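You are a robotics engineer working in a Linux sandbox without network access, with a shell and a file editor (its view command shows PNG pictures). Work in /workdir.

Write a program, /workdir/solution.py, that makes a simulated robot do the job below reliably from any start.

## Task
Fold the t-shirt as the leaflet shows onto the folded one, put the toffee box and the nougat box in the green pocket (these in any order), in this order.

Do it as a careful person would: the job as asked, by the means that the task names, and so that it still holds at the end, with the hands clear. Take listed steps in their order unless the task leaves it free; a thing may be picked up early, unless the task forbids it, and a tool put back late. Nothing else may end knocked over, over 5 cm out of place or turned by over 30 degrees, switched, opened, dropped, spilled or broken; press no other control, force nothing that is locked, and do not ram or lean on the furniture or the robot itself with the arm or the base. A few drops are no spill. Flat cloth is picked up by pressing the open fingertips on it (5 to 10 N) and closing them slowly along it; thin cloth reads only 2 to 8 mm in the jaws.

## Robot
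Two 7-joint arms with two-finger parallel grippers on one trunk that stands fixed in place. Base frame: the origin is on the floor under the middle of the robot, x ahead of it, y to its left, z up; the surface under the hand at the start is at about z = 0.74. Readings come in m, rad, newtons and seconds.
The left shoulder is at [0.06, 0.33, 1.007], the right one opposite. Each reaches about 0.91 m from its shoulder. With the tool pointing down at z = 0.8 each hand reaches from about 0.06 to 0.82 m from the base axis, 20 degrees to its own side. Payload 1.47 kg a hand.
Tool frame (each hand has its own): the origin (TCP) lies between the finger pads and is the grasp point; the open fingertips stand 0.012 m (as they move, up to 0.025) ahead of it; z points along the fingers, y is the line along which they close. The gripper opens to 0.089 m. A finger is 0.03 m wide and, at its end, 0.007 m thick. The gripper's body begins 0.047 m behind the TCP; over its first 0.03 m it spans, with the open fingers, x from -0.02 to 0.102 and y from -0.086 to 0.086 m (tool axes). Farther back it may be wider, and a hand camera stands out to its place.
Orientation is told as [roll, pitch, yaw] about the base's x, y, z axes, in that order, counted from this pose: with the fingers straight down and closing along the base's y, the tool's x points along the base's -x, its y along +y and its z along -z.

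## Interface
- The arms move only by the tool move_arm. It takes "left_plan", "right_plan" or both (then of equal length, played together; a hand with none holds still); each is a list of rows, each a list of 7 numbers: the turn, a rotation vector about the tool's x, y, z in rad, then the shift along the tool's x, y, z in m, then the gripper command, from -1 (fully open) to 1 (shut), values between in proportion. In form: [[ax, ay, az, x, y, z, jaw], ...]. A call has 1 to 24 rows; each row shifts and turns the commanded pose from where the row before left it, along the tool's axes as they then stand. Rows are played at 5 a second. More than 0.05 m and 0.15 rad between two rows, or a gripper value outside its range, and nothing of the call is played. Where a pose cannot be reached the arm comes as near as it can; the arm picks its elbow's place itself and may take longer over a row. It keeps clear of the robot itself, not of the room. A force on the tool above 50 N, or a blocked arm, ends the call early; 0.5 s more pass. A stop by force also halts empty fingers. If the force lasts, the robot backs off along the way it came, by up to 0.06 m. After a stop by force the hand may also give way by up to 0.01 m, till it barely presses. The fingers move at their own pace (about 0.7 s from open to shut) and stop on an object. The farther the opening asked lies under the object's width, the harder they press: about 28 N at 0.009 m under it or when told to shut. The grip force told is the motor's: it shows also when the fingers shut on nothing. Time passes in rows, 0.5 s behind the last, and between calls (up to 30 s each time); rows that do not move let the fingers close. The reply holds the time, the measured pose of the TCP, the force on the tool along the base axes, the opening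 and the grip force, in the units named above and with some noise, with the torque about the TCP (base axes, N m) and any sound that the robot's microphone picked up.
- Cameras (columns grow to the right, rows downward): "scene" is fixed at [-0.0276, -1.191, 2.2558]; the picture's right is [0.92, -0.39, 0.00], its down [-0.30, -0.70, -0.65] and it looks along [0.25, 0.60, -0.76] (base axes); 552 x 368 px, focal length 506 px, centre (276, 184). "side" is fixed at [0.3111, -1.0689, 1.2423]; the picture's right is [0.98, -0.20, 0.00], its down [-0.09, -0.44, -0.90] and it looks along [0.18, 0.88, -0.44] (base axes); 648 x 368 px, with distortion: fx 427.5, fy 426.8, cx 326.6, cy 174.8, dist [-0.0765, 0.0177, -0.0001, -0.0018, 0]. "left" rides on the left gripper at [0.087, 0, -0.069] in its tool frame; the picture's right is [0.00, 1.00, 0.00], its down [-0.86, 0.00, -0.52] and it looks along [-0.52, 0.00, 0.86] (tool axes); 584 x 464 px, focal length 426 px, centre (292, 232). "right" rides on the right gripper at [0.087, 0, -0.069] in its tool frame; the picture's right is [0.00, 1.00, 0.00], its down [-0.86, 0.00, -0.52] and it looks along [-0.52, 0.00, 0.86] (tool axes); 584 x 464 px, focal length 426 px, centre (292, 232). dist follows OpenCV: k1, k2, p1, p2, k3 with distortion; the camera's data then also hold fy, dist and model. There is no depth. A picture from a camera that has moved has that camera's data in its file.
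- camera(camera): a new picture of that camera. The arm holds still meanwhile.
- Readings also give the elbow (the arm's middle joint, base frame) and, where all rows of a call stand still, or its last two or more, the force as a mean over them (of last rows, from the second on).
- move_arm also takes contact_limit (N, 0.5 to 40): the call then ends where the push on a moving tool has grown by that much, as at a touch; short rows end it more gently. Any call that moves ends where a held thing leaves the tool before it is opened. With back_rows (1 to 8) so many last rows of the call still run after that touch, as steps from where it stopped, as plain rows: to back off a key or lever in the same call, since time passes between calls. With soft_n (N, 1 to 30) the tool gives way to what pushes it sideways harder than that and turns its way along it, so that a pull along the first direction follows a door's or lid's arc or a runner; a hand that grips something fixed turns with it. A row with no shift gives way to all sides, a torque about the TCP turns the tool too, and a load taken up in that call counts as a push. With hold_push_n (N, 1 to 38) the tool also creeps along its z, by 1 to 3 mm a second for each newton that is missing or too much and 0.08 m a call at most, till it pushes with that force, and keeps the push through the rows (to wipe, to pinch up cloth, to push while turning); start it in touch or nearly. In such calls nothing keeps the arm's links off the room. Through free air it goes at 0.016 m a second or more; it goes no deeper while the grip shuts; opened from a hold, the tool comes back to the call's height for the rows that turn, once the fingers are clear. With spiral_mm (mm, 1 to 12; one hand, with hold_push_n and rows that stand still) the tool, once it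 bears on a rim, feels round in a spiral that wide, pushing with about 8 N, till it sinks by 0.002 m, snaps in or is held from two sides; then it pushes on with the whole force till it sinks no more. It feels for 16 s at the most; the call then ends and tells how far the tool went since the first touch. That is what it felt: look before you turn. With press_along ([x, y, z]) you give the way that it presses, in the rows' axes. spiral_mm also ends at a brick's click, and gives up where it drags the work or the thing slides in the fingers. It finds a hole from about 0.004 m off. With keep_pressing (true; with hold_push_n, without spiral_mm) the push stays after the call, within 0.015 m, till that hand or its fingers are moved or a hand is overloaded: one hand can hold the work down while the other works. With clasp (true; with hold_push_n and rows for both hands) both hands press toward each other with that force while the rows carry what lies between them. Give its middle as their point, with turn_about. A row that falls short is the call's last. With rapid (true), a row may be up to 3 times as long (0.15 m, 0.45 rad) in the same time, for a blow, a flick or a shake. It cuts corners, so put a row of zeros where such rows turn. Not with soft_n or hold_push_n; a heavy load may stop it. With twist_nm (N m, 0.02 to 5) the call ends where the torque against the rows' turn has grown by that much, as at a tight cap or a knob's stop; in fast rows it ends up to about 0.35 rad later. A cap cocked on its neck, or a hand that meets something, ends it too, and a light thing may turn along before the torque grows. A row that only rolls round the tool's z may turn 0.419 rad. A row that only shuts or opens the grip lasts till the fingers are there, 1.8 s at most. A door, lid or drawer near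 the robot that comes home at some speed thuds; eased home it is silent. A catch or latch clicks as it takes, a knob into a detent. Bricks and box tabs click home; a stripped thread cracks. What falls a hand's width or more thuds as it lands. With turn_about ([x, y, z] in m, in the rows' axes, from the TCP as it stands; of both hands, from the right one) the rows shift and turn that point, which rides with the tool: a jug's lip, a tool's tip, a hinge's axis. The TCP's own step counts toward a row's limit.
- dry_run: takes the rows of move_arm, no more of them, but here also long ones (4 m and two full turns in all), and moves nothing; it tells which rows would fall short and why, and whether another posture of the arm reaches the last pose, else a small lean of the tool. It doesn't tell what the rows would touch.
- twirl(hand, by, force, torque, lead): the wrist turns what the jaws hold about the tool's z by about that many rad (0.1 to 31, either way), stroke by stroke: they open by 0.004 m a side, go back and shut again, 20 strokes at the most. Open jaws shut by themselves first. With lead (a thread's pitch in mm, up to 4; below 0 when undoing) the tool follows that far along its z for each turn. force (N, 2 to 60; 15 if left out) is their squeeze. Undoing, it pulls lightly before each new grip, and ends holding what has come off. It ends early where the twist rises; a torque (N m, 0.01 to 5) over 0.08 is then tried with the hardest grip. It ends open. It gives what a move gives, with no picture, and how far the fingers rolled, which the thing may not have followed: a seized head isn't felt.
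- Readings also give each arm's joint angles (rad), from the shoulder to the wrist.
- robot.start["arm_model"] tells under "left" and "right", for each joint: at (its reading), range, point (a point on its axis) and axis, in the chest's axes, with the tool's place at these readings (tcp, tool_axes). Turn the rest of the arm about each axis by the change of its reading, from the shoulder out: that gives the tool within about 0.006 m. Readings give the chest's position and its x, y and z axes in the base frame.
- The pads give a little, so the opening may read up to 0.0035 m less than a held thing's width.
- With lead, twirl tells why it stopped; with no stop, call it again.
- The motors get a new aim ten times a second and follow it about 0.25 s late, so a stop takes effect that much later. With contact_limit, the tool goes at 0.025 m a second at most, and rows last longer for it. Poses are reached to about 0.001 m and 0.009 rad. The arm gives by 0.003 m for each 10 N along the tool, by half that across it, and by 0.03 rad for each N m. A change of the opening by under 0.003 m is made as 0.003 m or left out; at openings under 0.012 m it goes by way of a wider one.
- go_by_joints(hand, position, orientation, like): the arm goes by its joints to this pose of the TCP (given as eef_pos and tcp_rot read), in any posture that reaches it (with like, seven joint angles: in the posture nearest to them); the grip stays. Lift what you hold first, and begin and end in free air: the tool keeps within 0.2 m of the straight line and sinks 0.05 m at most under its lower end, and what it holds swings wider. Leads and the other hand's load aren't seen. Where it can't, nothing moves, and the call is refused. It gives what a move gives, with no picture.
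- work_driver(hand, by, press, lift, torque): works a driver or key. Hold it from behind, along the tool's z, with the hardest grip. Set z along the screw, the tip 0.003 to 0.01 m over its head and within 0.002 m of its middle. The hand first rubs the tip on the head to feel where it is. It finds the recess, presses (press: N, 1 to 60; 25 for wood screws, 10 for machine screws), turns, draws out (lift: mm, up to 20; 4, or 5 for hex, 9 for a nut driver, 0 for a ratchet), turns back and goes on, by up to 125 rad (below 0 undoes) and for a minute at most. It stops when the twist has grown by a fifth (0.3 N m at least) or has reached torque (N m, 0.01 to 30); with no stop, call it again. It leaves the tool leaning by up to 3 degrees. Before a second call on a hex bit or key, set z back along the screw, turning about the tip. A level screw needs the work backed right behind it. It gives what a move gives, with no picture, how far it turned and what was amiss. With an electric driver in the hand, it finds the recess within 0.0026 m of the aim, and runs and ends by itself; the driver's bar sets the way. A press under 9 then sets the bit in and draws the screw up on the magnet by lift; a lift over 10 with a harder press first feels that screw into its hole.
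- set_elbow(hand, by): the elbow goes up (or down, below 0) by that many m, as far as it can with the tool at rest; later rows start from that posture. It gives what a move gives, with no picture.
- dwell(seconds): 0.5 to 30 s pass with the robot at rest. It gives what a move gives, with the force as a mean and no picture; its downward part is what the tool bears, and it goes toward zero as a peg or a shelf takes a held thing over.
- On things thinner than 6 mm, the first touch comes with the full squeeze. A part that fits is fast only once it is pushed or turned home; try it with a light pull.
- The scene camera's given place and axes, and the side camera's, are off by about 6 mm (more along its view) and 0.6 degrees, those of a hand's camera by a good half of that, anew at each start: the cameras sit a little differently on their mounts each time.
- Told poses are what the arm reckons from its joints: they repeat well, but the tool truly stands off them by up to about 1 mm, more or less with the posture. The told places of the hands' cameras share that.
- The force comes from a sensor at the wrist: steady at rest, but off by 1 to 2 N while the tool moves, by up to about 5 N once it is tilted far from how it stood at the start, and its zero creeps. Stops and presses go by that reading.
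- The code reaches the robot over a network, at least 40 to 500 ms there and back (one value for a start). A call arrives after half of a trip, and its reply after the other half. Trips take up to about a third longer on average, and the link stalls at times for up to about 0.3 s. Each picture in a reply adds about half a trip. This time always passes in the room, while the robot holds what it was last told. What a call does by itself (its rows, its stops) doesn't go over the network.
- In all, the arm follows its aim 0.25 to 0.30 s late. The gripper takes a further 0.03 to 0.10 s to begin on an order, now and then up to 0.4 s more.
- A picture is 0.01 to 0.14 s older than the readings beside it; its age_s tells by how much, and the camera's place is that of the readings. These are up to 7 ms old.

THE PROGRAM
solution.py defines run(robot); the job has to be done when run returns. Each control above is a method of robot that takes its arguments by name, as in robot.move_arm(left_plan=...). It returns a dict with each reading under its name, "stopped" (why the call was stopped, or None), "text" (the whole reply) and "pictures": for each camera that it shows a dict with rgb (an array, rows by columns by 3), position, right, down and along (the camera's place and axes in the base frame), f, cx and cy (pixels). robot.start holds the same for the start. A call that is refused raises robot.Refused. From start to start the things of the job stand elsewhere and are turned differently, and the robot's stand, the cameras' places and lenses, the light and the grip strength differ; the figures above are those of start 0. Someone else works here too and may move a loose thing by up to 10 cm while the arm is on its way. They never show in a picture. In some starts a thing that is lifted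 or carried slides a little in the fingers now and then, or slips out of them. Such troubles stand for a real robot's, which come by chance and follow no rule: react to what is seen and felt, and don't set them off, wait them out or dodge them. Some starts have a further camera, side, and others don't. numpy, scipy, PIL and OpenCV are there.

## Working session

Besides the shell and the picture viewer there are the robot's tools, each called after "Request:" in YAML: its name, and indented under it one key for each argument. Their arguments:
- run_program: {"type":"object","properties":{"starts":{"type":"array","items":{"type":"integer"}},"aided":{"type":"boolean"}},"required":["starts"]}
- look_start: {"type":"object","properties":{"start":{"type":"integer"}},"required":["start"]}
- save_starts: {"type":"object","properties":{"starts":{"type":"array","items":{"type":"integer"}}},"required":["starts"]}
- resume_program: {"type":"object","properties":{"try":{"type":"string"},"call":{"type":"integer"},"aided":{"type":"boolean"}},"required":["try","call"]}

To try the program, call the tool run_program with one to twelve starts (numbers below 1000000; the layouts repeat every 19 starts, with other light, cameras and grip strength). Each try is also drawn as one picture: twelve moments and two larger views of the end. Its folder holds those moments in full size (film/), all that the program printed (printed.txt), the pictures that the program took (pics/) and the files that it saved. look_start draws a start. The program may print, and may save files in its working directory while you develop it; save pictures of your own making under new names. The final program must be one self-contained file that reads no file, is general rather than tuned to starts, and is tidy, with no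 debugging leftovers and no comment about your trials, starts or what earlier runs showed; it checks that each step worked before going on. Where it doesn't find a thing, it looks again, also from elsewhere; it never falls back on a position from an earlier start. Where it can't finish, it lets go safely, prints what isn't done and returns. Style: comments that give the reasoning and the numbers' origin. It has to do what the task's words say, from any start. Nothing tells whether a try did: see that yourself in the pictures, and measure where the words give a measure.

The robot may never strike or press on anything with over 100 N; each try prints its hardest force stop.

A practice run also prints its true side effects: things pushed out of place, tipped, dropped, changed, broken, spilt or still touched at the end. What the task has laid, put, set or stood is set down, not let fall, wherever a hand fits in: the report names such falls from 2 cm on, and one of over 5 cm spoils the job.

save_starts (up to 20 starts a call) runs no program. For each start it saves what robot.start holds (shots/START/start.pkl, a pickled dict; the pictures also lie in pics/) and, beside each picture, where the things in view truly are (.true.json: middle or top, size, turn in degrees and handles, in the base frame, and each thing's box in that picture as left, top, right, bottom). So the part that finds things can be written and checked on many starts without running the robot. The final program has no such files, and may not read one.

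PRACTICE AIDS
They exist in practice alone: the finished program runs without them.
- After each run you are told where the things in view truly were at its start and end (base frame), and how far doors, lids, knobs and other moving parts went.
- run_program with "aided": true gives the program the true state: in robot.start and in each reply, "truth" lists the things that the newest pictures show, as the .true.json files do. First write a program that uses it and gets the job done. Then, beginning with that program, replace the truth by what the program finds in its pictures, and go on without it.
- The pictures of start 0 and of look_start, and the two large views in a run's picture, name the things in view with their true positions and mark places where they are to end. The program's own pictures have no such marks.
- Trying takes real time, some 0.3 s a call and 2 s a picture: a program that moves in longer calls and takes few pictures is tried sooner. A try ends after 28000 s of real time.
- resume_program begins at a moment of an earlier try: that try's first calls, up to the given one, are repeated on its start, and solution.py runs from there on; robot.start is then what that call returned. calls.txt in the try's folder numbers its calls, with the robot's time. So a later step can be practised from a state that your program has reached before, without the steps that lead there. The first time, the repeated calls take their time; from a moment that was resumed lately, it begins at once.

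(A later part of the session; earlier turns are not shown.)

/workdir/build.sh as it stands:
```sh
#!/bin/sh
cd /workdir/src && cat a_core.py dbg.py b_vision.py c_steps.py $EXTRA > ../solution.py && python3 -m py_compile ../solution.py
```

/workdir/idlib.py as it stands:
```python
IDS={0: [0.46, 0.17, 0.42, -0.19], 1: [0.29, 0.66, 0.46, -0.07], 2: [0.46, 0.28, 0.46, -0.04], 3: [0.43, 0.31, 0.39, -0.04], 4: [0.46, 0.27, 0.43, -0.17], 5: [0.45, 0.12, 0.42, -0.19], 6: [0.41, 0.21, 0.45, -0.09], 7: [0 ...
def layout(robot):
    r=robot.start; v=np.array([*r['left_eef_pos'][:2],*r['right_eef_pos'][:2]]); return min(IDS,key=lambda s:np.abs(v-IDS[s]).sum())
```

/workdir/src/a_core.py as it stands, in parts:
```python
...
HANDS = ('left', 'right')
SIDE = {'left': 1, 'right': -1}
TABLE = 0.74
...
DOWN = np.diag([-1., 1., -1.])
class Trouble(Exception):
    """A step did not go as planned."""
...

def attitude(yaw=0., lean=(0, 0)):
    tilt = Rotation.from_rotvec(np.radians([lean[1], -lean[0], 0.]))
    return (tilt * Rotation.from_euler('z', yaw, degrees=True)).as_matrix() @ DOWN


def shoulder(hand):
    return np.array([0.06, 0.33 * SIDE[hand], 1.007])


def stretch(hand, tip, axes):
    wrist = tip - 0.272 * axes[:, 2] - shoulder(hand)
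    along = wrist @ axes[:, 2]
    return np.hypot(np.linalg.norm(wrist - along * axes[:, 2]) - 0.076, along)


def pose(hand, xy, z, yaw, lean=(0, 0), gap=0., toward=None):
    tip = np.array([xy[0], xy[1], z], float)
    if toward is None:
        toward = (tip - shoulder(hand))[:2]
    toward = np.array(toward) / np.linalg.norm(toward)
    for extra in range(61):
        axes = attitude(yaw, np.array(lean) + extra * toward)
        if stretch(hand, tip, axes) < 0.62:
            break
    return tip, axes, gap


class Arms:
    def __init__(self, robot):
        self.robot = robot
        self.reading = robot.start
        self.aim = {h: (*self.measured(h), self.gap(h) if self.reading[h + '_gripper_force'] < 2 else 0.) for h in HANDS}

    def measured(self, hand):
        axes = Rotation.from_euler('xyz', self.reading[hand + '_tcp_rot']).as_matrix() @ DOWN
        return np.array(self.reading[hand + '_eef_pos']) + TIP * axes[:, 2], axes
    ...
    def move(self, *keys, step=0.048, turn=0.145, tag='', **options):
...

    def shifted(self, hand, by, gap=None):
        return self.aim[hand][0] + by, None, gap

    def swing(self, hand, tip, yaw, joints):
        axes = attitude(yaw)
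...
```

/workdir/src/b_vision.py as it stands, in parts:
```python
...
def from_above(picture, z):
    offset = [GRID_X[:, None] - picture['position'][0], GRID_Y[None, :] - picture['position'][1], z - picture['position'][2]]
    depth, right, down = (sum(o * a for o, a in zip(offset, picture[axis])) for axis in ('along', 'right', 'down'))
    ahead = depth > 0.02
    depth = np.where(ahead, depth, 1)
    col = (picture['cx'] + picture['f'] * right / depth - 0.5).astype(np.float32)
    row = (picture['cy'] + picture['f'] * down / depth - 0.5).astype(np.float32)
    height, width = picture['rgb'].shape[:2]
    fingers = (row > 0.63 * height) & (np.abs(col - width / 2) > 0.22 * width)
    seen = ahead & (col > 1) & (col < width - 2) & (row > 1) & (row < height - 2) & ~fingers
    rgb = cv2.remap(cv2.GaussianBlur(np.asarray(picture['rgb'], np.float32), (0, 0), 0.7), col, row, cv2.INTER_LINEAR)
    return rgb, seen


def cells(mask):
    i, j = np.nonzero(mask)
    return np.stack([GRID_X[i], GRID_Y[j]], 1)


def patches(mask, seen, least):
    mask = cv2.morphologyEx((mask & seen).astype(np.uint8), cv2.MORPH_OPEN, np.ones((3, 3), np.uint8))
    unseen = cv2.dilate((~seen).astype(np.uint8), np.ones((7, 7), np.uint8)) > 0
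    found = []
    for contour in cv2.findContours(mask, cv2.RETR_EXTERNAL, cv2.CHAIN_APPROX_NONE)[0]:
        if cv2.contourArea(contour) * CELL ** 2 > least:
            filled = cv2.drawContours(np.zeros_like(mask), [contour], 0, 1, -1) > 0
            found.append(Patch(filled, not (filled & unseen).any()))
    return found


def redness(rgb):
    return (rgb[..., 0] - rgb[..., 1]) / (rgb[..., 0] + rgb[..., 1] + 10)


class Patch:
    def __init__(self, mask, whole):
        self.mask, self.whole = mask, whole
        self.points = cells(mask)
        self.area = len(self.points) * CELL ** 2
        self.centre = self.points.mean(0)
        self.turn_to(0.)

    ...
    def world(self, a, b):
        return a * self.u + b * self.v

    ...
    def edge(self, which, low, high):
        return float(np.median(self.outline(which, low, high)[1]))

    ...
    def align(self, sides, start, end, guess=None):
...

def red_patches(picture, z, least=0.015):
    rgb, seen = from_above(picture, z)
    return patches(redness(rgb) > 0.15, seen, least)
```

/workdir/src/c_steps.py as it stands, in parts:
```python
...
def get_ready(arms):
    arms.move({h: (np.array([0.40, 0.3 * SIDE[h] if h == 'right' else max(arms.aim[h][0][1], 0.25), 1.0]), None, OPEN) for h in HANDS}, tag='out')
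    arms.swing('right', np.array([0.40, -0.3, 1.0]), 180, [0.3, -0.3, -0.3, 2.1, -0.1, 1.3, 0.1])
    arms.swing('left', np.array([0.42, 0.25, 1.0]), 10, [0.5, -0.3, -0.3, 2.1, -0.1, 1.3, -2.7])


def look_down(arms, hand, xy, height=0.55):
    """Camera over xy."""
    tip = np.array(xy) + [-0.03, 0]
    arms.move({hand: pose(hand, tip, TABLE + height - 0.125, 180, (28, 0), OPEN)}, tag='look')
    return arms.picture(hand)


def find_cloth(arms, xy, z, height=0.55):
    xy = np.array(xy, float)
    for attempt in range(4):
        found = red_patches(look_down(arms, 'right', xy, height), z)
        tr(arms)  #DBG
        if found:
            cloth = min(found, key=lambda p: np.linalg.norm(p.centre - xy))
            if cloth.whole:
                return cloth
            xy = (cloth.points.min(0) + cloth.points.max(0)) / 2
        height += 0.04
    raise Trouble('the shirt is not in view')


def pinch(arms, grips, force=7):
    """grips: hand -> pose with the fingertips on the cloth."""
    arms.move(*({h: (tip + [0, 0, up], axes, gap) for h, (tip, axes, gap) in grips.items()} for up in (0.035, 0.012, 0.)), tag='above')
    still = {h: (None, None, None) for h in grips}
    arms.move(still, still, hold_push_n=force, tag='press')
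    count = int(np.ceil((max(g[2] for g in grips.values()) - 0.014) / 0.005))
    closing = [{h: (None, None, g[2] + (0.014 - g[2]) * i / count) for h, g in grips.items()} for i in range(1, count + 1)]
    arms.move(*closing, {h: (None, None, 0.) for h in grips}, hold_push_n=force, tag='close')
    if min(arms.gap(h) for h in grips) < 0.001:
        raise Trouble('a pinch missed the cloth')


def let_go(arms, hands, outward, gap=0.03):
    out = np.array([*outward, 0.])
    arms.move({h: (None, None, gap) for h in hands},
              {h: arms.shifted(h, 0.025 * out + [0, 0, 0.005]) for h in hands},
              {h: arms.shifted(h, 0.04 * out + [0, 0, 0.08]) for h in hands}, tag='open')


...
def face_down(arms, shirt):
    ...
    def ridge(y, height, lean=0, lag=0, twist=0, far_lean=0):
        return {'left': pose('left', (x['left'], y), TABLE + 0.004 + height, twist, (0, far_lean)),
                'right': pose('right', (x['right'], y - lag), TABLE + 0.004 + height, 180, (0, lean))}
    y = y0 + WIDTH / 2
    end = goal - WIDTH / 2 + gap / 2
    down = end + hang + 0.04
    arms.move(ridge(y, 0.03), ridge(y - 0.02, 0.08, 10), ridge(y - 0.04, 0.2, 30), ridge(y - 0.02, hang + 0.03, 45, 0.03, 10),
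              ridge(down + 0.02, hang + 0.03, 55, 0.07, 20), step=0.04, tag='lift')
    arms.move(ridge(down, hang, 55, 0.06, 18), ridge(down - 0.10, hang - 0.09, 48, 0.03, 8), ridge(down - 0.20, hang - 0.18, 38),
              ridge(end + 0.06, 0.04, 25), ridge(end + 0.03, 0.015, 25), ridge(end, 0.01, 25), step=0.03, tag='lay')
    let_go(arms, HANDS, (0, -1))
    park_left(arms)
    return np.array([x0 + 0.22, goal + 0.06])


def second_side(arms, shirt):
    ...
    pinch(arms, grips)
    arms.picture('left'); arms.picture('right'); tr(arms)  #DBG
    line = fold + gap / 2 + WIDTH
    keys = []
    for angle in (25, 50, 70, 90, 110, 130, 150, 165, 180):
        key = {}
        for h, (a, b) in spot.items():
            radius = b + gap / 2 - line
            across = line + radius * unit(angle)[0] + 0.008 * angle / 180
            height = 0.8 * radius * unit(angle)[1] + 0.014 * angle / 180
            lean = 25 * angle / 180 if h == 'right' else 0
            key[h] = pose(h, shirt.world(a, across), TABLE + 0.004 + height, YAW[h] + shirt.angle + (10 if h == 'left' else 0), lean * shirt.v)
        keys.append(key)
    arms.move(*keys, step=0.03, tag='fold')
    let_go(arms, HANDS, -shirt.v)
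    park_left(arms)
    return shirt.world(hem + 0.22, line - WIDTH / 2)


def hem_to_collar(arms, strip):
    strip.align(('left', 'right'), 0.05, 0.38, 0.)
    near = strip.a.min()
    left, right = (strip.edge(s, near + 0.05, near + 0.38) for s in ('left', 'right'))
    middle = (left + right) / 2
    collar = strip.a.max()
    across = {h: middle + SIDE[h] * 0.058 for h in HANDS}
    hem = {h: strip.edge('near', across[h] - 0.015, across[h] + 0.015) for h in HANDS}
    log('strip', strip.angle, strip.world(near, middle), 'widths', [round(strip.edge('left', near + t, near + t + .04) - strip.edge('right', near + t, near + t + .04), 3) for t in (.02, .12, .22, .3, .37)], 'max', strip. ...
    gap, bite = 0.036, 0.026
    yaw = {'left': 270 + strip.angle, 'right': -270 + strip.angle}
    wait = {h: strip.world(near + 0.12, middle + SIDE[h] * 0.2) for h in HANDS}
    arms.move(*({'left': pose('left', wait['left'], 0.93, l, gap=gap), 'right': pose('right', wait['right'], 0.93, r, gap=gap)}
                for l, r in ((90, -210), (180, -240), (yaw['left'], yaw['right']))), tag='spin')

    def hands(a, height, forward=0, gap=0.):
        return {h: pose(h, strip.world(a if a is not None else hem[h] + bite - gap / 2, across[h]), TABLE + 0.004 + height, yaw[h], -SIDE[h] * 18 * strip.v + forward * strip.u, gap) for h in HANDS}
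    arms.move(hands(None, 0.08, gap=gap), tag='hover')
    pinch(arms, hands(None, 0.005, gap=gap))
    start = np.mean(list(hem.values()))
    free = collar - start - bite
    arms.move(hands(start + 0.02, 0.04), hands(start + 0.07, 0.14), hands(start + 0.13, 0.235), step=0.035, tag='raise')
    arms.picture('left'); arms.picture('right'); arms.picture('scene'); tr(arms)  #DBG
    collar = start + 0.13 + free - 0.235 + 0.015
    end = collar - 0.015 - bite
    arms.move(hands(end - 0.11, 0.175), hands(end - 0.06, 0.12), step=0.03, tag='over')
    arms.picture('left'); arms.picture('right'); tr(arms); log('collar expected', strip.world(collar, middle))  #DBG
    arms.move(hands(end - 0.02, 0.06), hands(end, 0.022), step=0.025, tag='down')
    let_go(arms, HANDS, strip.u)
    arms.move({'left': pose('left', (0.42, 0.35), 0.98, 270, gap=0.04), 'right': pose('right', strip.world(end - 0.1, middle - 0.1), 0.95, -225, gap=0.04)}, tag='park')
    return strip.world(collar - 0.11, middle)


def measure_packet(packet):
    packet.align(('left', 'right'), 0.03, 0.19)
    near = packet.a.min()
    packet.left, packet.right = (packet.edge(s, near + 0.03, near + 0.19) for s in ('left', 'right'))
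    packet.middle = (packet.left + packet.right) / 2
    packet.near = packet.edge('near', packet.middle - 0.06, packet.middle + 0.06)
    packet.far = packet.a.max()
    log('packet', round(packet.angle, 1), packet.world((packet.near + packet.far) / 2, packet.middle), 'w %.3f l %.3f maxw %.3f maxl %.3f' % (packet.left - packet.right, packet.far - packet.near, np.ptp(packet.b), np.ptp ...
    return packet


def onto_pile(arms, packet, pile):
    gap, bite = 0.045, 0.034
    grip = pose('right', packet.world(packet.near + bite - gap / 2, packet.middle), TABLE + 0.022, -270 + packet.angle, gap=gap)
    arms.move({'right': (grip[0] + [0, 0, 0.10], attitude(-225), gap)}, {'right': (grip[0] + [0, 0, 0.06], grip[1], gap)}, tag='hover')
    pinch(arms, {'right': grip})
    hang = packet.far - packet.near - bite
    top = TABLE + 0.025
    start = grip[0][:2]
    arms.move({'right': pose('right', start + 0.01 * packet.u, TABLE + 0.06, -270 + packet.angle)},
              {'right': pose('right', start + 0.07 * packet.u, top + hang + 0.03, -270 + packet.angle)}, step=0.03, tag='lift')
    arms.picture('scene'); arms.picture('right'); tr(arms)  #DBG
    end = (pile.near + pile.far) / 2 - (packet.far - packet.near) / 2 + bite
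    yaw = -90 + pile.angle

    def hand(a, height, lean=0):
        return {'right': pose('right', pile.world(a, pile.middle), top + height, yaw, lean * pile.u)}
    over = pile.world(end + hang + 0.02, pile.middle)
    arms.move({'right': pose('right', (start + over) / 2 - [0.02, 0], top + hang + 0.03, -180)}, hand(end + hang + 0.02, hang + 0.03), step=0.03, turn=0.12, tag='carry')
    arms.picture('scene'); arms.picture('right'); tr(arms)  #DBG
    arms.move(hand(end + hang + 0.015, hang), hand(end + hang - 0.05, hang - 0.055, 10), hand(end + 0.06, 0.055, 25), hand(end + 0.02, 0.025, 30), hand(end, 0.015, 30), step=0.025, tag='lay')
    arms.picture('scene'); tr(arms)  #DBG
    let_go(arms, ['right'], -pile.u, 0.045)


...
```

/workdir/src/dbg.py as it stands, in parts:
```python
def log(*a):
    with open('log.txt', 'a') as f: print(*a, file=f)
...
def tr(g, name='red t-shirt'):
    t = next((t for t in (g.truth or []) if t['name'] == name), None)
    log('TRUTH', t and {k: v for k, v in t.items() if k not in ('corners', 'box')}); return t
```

View /workdir/v/a.png

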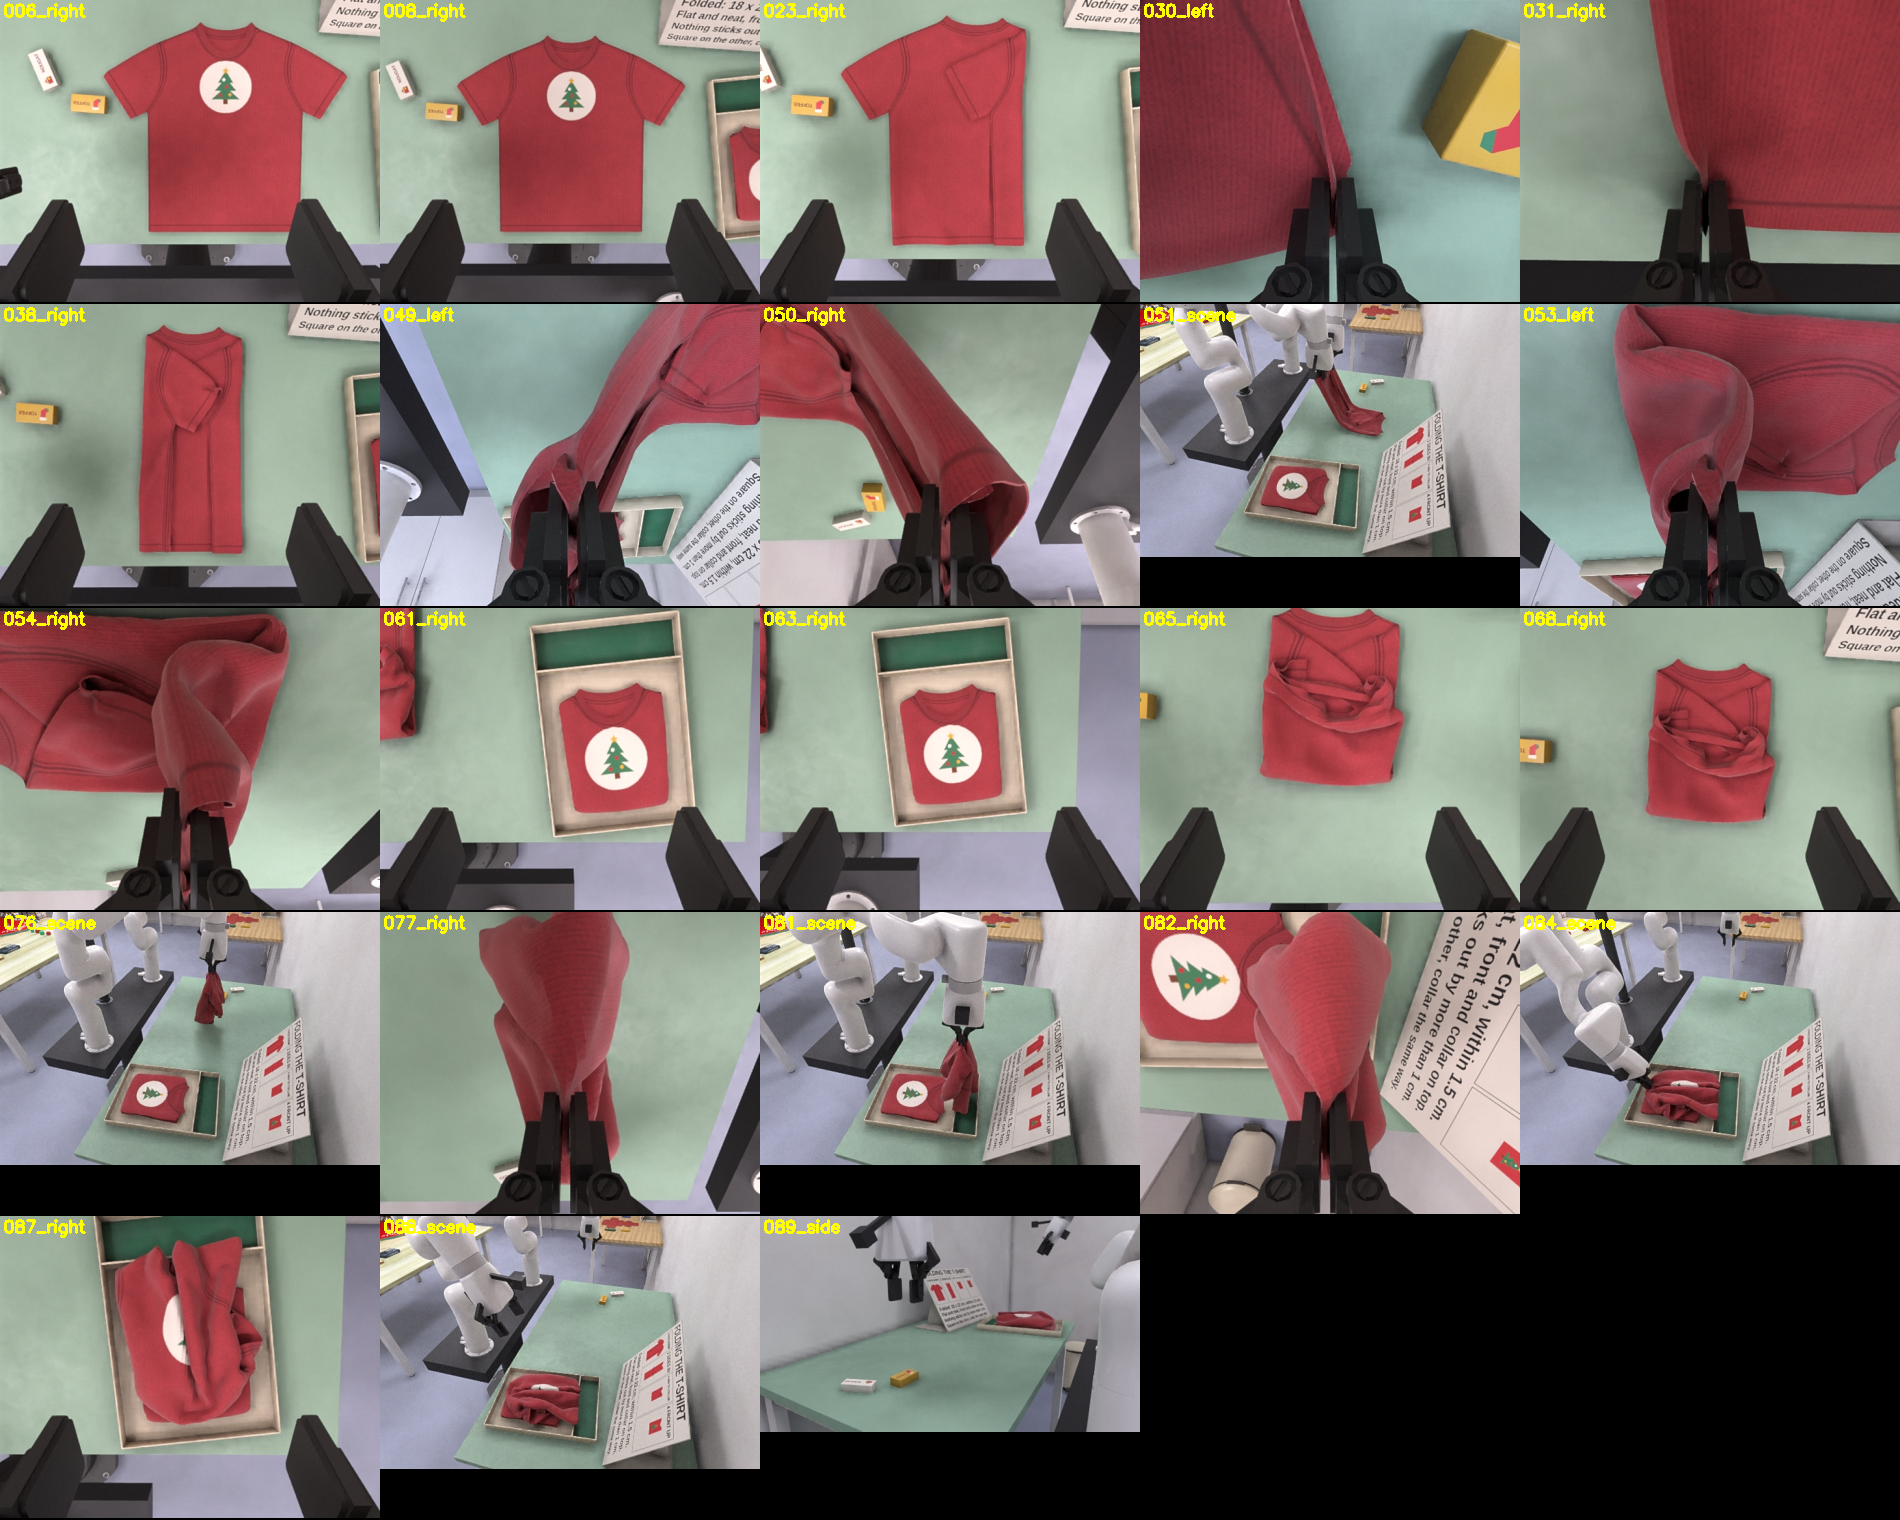

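```bash
cd /workdir/src && python3 - <<'EOF'
import re
s=open('a_core.py').read()
old=s[s.index("    for extra in range(61):"):s.index("class Arms")]
new='''    direction = 1 if stretch(hand, tip, attitude(yaw, lean)) > 0.4 else -1
    for extra in range(61):
        axes = attitude(yaw, np.array(lean) + direction * extra * toward)
        if 0.19 < stretch(hand, tip, axes) < limit:
            break
    return tip, axes, gap


'''
s=s.replace(old,new).replace("gap=0., toward=None):","gap=0., toward=None, limit=0.62):")
s=s.replace('''    def shifted(self, hand, by, gap=None):
        return self.aim[hand][0] + by, None, gap
''','''    def shifted(self, hand, by, gap=None):
        tip, axes, _ = self.aim[hand]
        return reachable(hand, tip + by, axes, gap, limit=0.632)
''')
old=s[s.index("def pose("):s.index("class Arms")]
new='''def reachable(hand, tip, axes, gap, toward=None, limit=0.62):
    if toward is None:
        toward = (tip - shoulder(hand))[:2]
    toward = np.array(toward) / np.linalg.norm(toward) * (1 if stretch(hand, tip, axes) > 0.4 else -1)
    tried = [tilt(extra * toward) @ axes for extra in range(61)]
    miss = [max(0.19 - reach, reach - limit, 0) for reach in (stretch(hand, tip, t) for t in tried)]
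    return tip, tried[int(np.argmin(miss))], gap


def pose(hand, xy, z, yaw, lean=(0, 0), gap=0., **options):
    return reachable(hand, np.array([xy[0], xy[1], z], float), attitude(yaw, lean), gap, **options)


'''
s=s.replace(old,new)
old=s[s.index("def attitude("):s.index("def shoulder")]
new='''def tilt(lean):
    return Rotation.from_rotvec(np.radians([lean[1], -lean[0], 0.])).as_matrix()


def attitude(yaw=0., lean=(0, 0)):
    return tilt(lean) @ Rotation.from_euler('z', yaw, degrees=True).as_matrix() @ DOWN


'''
s=s.replace(old,new)
open('a_core.py','w').write(s)

s=open('b_vision.py').read()
old=s[s.index("def red_patches"):]
new='''def mosaic(pictures, z):
    rgb, seen = from_above(pictures[-1], z)
    for picture in pictures[-2::-1]:
        more_rgb, more_seen = from_above(picture, z)
        rgb = np.where(seen[..., None], rgb, more_rgb)
        seen |= more_seen
    return rgb, seen


def red_patches(pictures, z, least=0.015):
    rgb, seen = mosaic(pictures, z)
    return patches(redness(rgb) > 0.15, seen, least)
'''
s=s.replace(old,new)
s=s.replace("found.append(Patch(filled, not (filled & unseen).any()))","found.append(Patch(filled, cells(filled & unseen)))")
s=s.replace('''    def __init__(self, mask, whole):
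        self.mask, self.whole = mask, whole''','''    def __init__(self, mask, cut):
        self.mask, self.cut = mask, cut''')
s=s.replace("fingers = (row > 0.63 * height) & (np.abs(col - width / 2) > 0.22 * width)","fingers = (row > 0.64 * height) & (np.abs(col - width / 2) > 0.225 * width)")
open('b_vision.py','w').write(s)

s=open('c_steps.py').read()
old=s[s.index("def find_cloth"):s.index("def pinch")]
new='''def find_cloth(arms, xy, z, height=0.55):
    xy = np.array(xy, float)
    pictures, view = [], xy
    for attempt in range(4):
        pictures.append(look_down(arms, 'right', view, height))
        found = red_patches(pictures, z)
        tr(arms)  #DBG
        if found:
            cloth = min(found, key=lambda p: np.linalg.norm(p.centre - xy))
            if not len(cloth.cut):
                return cloth
            xy = cloth.centre
            view = xy + 0.5 * (cloth.cut[np.argmax(np.linalg.norm(cloth.cut - view, axis=1))] - xy)
    raise Trouble('the shirt is not in view')


'''
s=s.replace(old,new)
s=s.replace("tip = np.array(xy) + [-0.03, 0]","tip = np.array(xy) + [-0.05, 0]")
s=s.replace("ridge(end + 0.06, 0.04, 25), ridge(end + 0.03, 0.015, 25), ridge(end, 0.01, 25)","ridge(end + 0.06, 0.04, 10), ridge(end + 0.03, 0.015, 5), ridge(end, 0.01, 0)")
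s=s.replace("+ 0.008 * angle / 180\n","+ (0.0 if h == 'left' else -0.014) * angle / 180\n").replace("lean = 25 * angle / 180 if","lean = 15 * angle / 180 if")
old=s[s.index("def hem_to_collar"):s.index("def measure_packet")]
new='''def hem_to_collar(arms, strip):
    strip.align(('left', 'right'), 0.05, 0.38, 0.)
    near = strip.a.min()
    left, right = (strip.edge(s, near + 0.05, near + 0.38) for s in ('left', 'right'))
    middle = (left + right) / 2
    collar = strip.a.max()
    across = {h: middle + SIDE[h] * 0.066 for h in HANDS}
    hem = {h: strip.edge('near', across[h] - 0.015, across[h] + 0.015) for h in HANDS}
    log('strip', strip.angle, strip.world(near, middle), 'widths', [round(strip.edge('left', near + t, near + t + .04) - strip.edge('right', near + t, near + t + .04), 3) for t in (.02, .12, .22, .3, .37)], 'max', strip.b.max() - strip.b.min(), 'len', collar - hem['left'], collar - hem['right'])  #DBG
    gap, bite, out, scoop, force = V['hem']
    yaw = {'left': 270 + strip.angle, 'right': -270 + strip.angle}
    wait = {h: strip.world(near + 0.14, middle + SIDE[h] * 0.2) for h in HANDS}
    arms.move(*({'left': pose('left', wait['left'], 0.93, l, gap=gap), 'right': pose('right', wait['right'], 0.93, r, gap=gap)}
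                for l, r in ((90, -210), (180, -240), (yaw['left'], yaw['right']))), tag='spin')

    def hands(a, height, forward=0, gap=0., **options):
        return {h: pose(h, strip.world(a if a is not None else hem[h] + bite - gap / 2, across[h]), TABLE + 0.004 + height, yaw[h], -SIDE[h] * out * strip.v + forward * strip.u, gap, **options) for h in HANDS}
    arms.move(hands(None, 0.08, scoop, gap=gap), tag='hover')
    pinch(arms, hands(None, 0.005, scoop, gap=gap), force)
    start = np.mean(list(hem.values()))
    free = collar - start - bite
    arms.move(hands(start + 0.02, 0.04), hands(start + 0.07, 0.14), hands(start + 0.13, 0.225), step=0.035, tag='raise')
    arms.picture('left'); arms.picture('right'); tr(arms)  #DBG
    collar = start + 0.13 + free - 0.225 + 0.05
    end = collar - 0.015 - min(bite, 0.03)
    arms.move(hands(end - 0.11, 0.175), hands(end - 0.06, 0.12), step=0.03, tag='over')
    arms.picture('left'); arms.picture('right'); tr(arms); log('collar expected', strip.world(collar, middle))  #DBG
    arms.move(hands(end - 0.02, 0.06), hands(end, 0.022), step=0.025, tag='down')
    let_go(arms, HANDS, strip.u)
    arms.move({'left': pose('left', (0.42, 0.35), 0.98, 180, gap=0.04), 'right': pose('right', strip.world(end - 0.1, middle - 0.1), 0.95, -225, gap=0.04)}, tag='park')
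    return strip.world(collar - 0.11, middle)


'''
s=s.replace(old,new)
old=s[s.index("def onto_pile"):]
new='''def turn_round(arms, packet):
    start = packet.world((packet.near + packet.far) / 2, packet.middle)
    goal = np.array([start[0] - 0.06, start[1]])
    gap, force = V['spin']
    tip, axes, _ = pose('right', start, TABLE + 0.016, -270 + packet.angle, gap=gap)
    arms.move({'right': (tip + [0, 0, 0.10], attitude(-225), gap)}, {'right': (tip + [0, 0, 0.04], axes, gap)}, {'right': (tip, axes, gap)}, tag='hover')
    still = {'right': (None, None, None)}
    arms.move(still, still, hold_push_n=force, tag='press')
    z = arms.aim['right'][0][2]
    arms.move(*({'right': pose('right', start + t * (goal - start), z, -270 + packet.angle + t * (180 - packet.angle), gap=gap)} for t in (0.5, 1.)), hold_push_n=force, tag='twist')
    arms.move({'right': arms.shifted('right', [0, 0, 0.06])}, {'right': pose('right', goal, 0.9, -150, gap=gap)}, tag='up')
    return goal


def onto_pile(arms, packet, pile):
    gap, bite, lean_left, force = V['fin']
    spread = {'left': 0.072, 'right': -0.068}
    lean = {'left': -lean_left, 'right': 8}
    yaw = {'left': 90, 'right': -270}

    def hands(frame, a, b, z, gap=0., forward=0, more=0):
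        return {h: pose(h, frame.world(a, b + spread[h]), z, yaw[h] + frame.angle, (lean[h] - more * (h == 'left')) * frame.v + forward * frame.u * (h == 'right'), gap, limit=0.63) for h in HANDS}
    grip = packet.far - bite + gap / 2
    hover = hands(packet, grip, packet.middle, TABLE + 0.10, gap)
    arms.move({'left': (hover['left'][0] + [0, 0.12, 0.06], attitude(120), gap), 'right': (hover['right'][0] + [0, -0.06, 0.06], attitude(-225), gap)}, hover, tag='hover')
    pinch(arms, hands(packet, grip, packet.middle, TABLE + 0.02, gap), force)
    hang = packet.far - packet.near - bite
    top = TABLE + 0.025
    arms.move(hands(packet, grip - 0.01, packet.middle, TABLE + 0.06), hands(packet, grip - 0.07, packet.middle, top + hang + 0.03), step=0.03, tag='lift')
    arms.picture('scene'); arms.picture('left'); arms.picture('right'); tr(arms)  #DBG
    end = (pile.near + pile.far) / 2 - (packet.far - packet.near) / 2 + bite

    def over(a, height):
        return hands(pile, a, pile.middle, top + height, more=60 - lean_left)
    arms.move(over(end + hang + 0.01, hang + 0.03), step=0.03, turn=0.12, tag='carry')
    arms.picture('scene'); arms.picture('right'); tr(arms)  #DBG
    arms.move(over(end + hang + 0.005, hang), over(end + hang - 0.055, hang - 0.055), over(end + 0.06, 0.06), over(end + 0.02, 0.03), over(end, 0.022), step=0.025, tag='lay')
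    arms.picture('scene'); tr(arms)  #DBG
    let_go(arms, HANDS, -pile.u, 0.045)
    arms.move({'left': pose('left', (0.42, 0.3), 0.98, 90, gap=0.04), 'right': pose('right', pile.centre, 1.0, -225, gap=0.04)}, tag='park')


def run(robot):
    global V
    V = VARIANTS[layout(robot)]; log('variant', V)
    arms = Arms(robot)
    get_ready(arms)
    where = face_down(arms, find_cloth(arms, (0.48, 0.0), TABLE + 0.003, 0.6))
    where = second_side(arms, find_cloth(arms, where, TABLE + 0.004))
    where = hem_to_collar(arms, find_cloth(arms, where, TABLE + 0.007))
    where = turn_round(arms, measure_packet(find_cloth(arms, where, TABLE + 0.013, 0.46)))
    pile = measure_packet(find_cloth(arms, (0.42, -0.45), TABLE + 0.02, 0.5))
    packet = measure_packet(find_cloth(arms, where, TABLE + 0.013, 0.46))
    onto_pile(arms, packet, pile)
    measure_packet(find_cloth(arms, pile.centre, TABLE + 0.035, 0.48))
    for c in ('scene', 'side'):  #DBG
        if c in robot.start['pictures']: arms.picture(c)  #DBG
'''
s=s.replace(old,new)
open('c_steps.py','w').write(s)
EOF
cp ../idlib.py var.py; cat >> var.py <<'EOF'
HEM=[(.04,.047,5,0,7),(.036,.026,4,0,10),(.036,.028,4,8,7),(.045,.038,4,6,7),(.03,.024,4,15,7),(.05,.055,4,0,9)]
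SPIN=[(.05,2),(.08,2),(.08,4)]
FIN=[(.05,.04,55,7),(.05,.04,35,7),(.055,.05,45,9),(.045,.034,45,7)]
VARIANTS={s:dict(hem=HEM[i%6],spin=SPIN[i%3 if i<6 else (i+1)%3],fin=FIN[i%4]) for i,s in enumerate([0,14,12,1,5,3,16,7,13,9,6,10])}
EOF
cd ..; EXTRA=var.py ./build.sh
```

```text
(no output)
```

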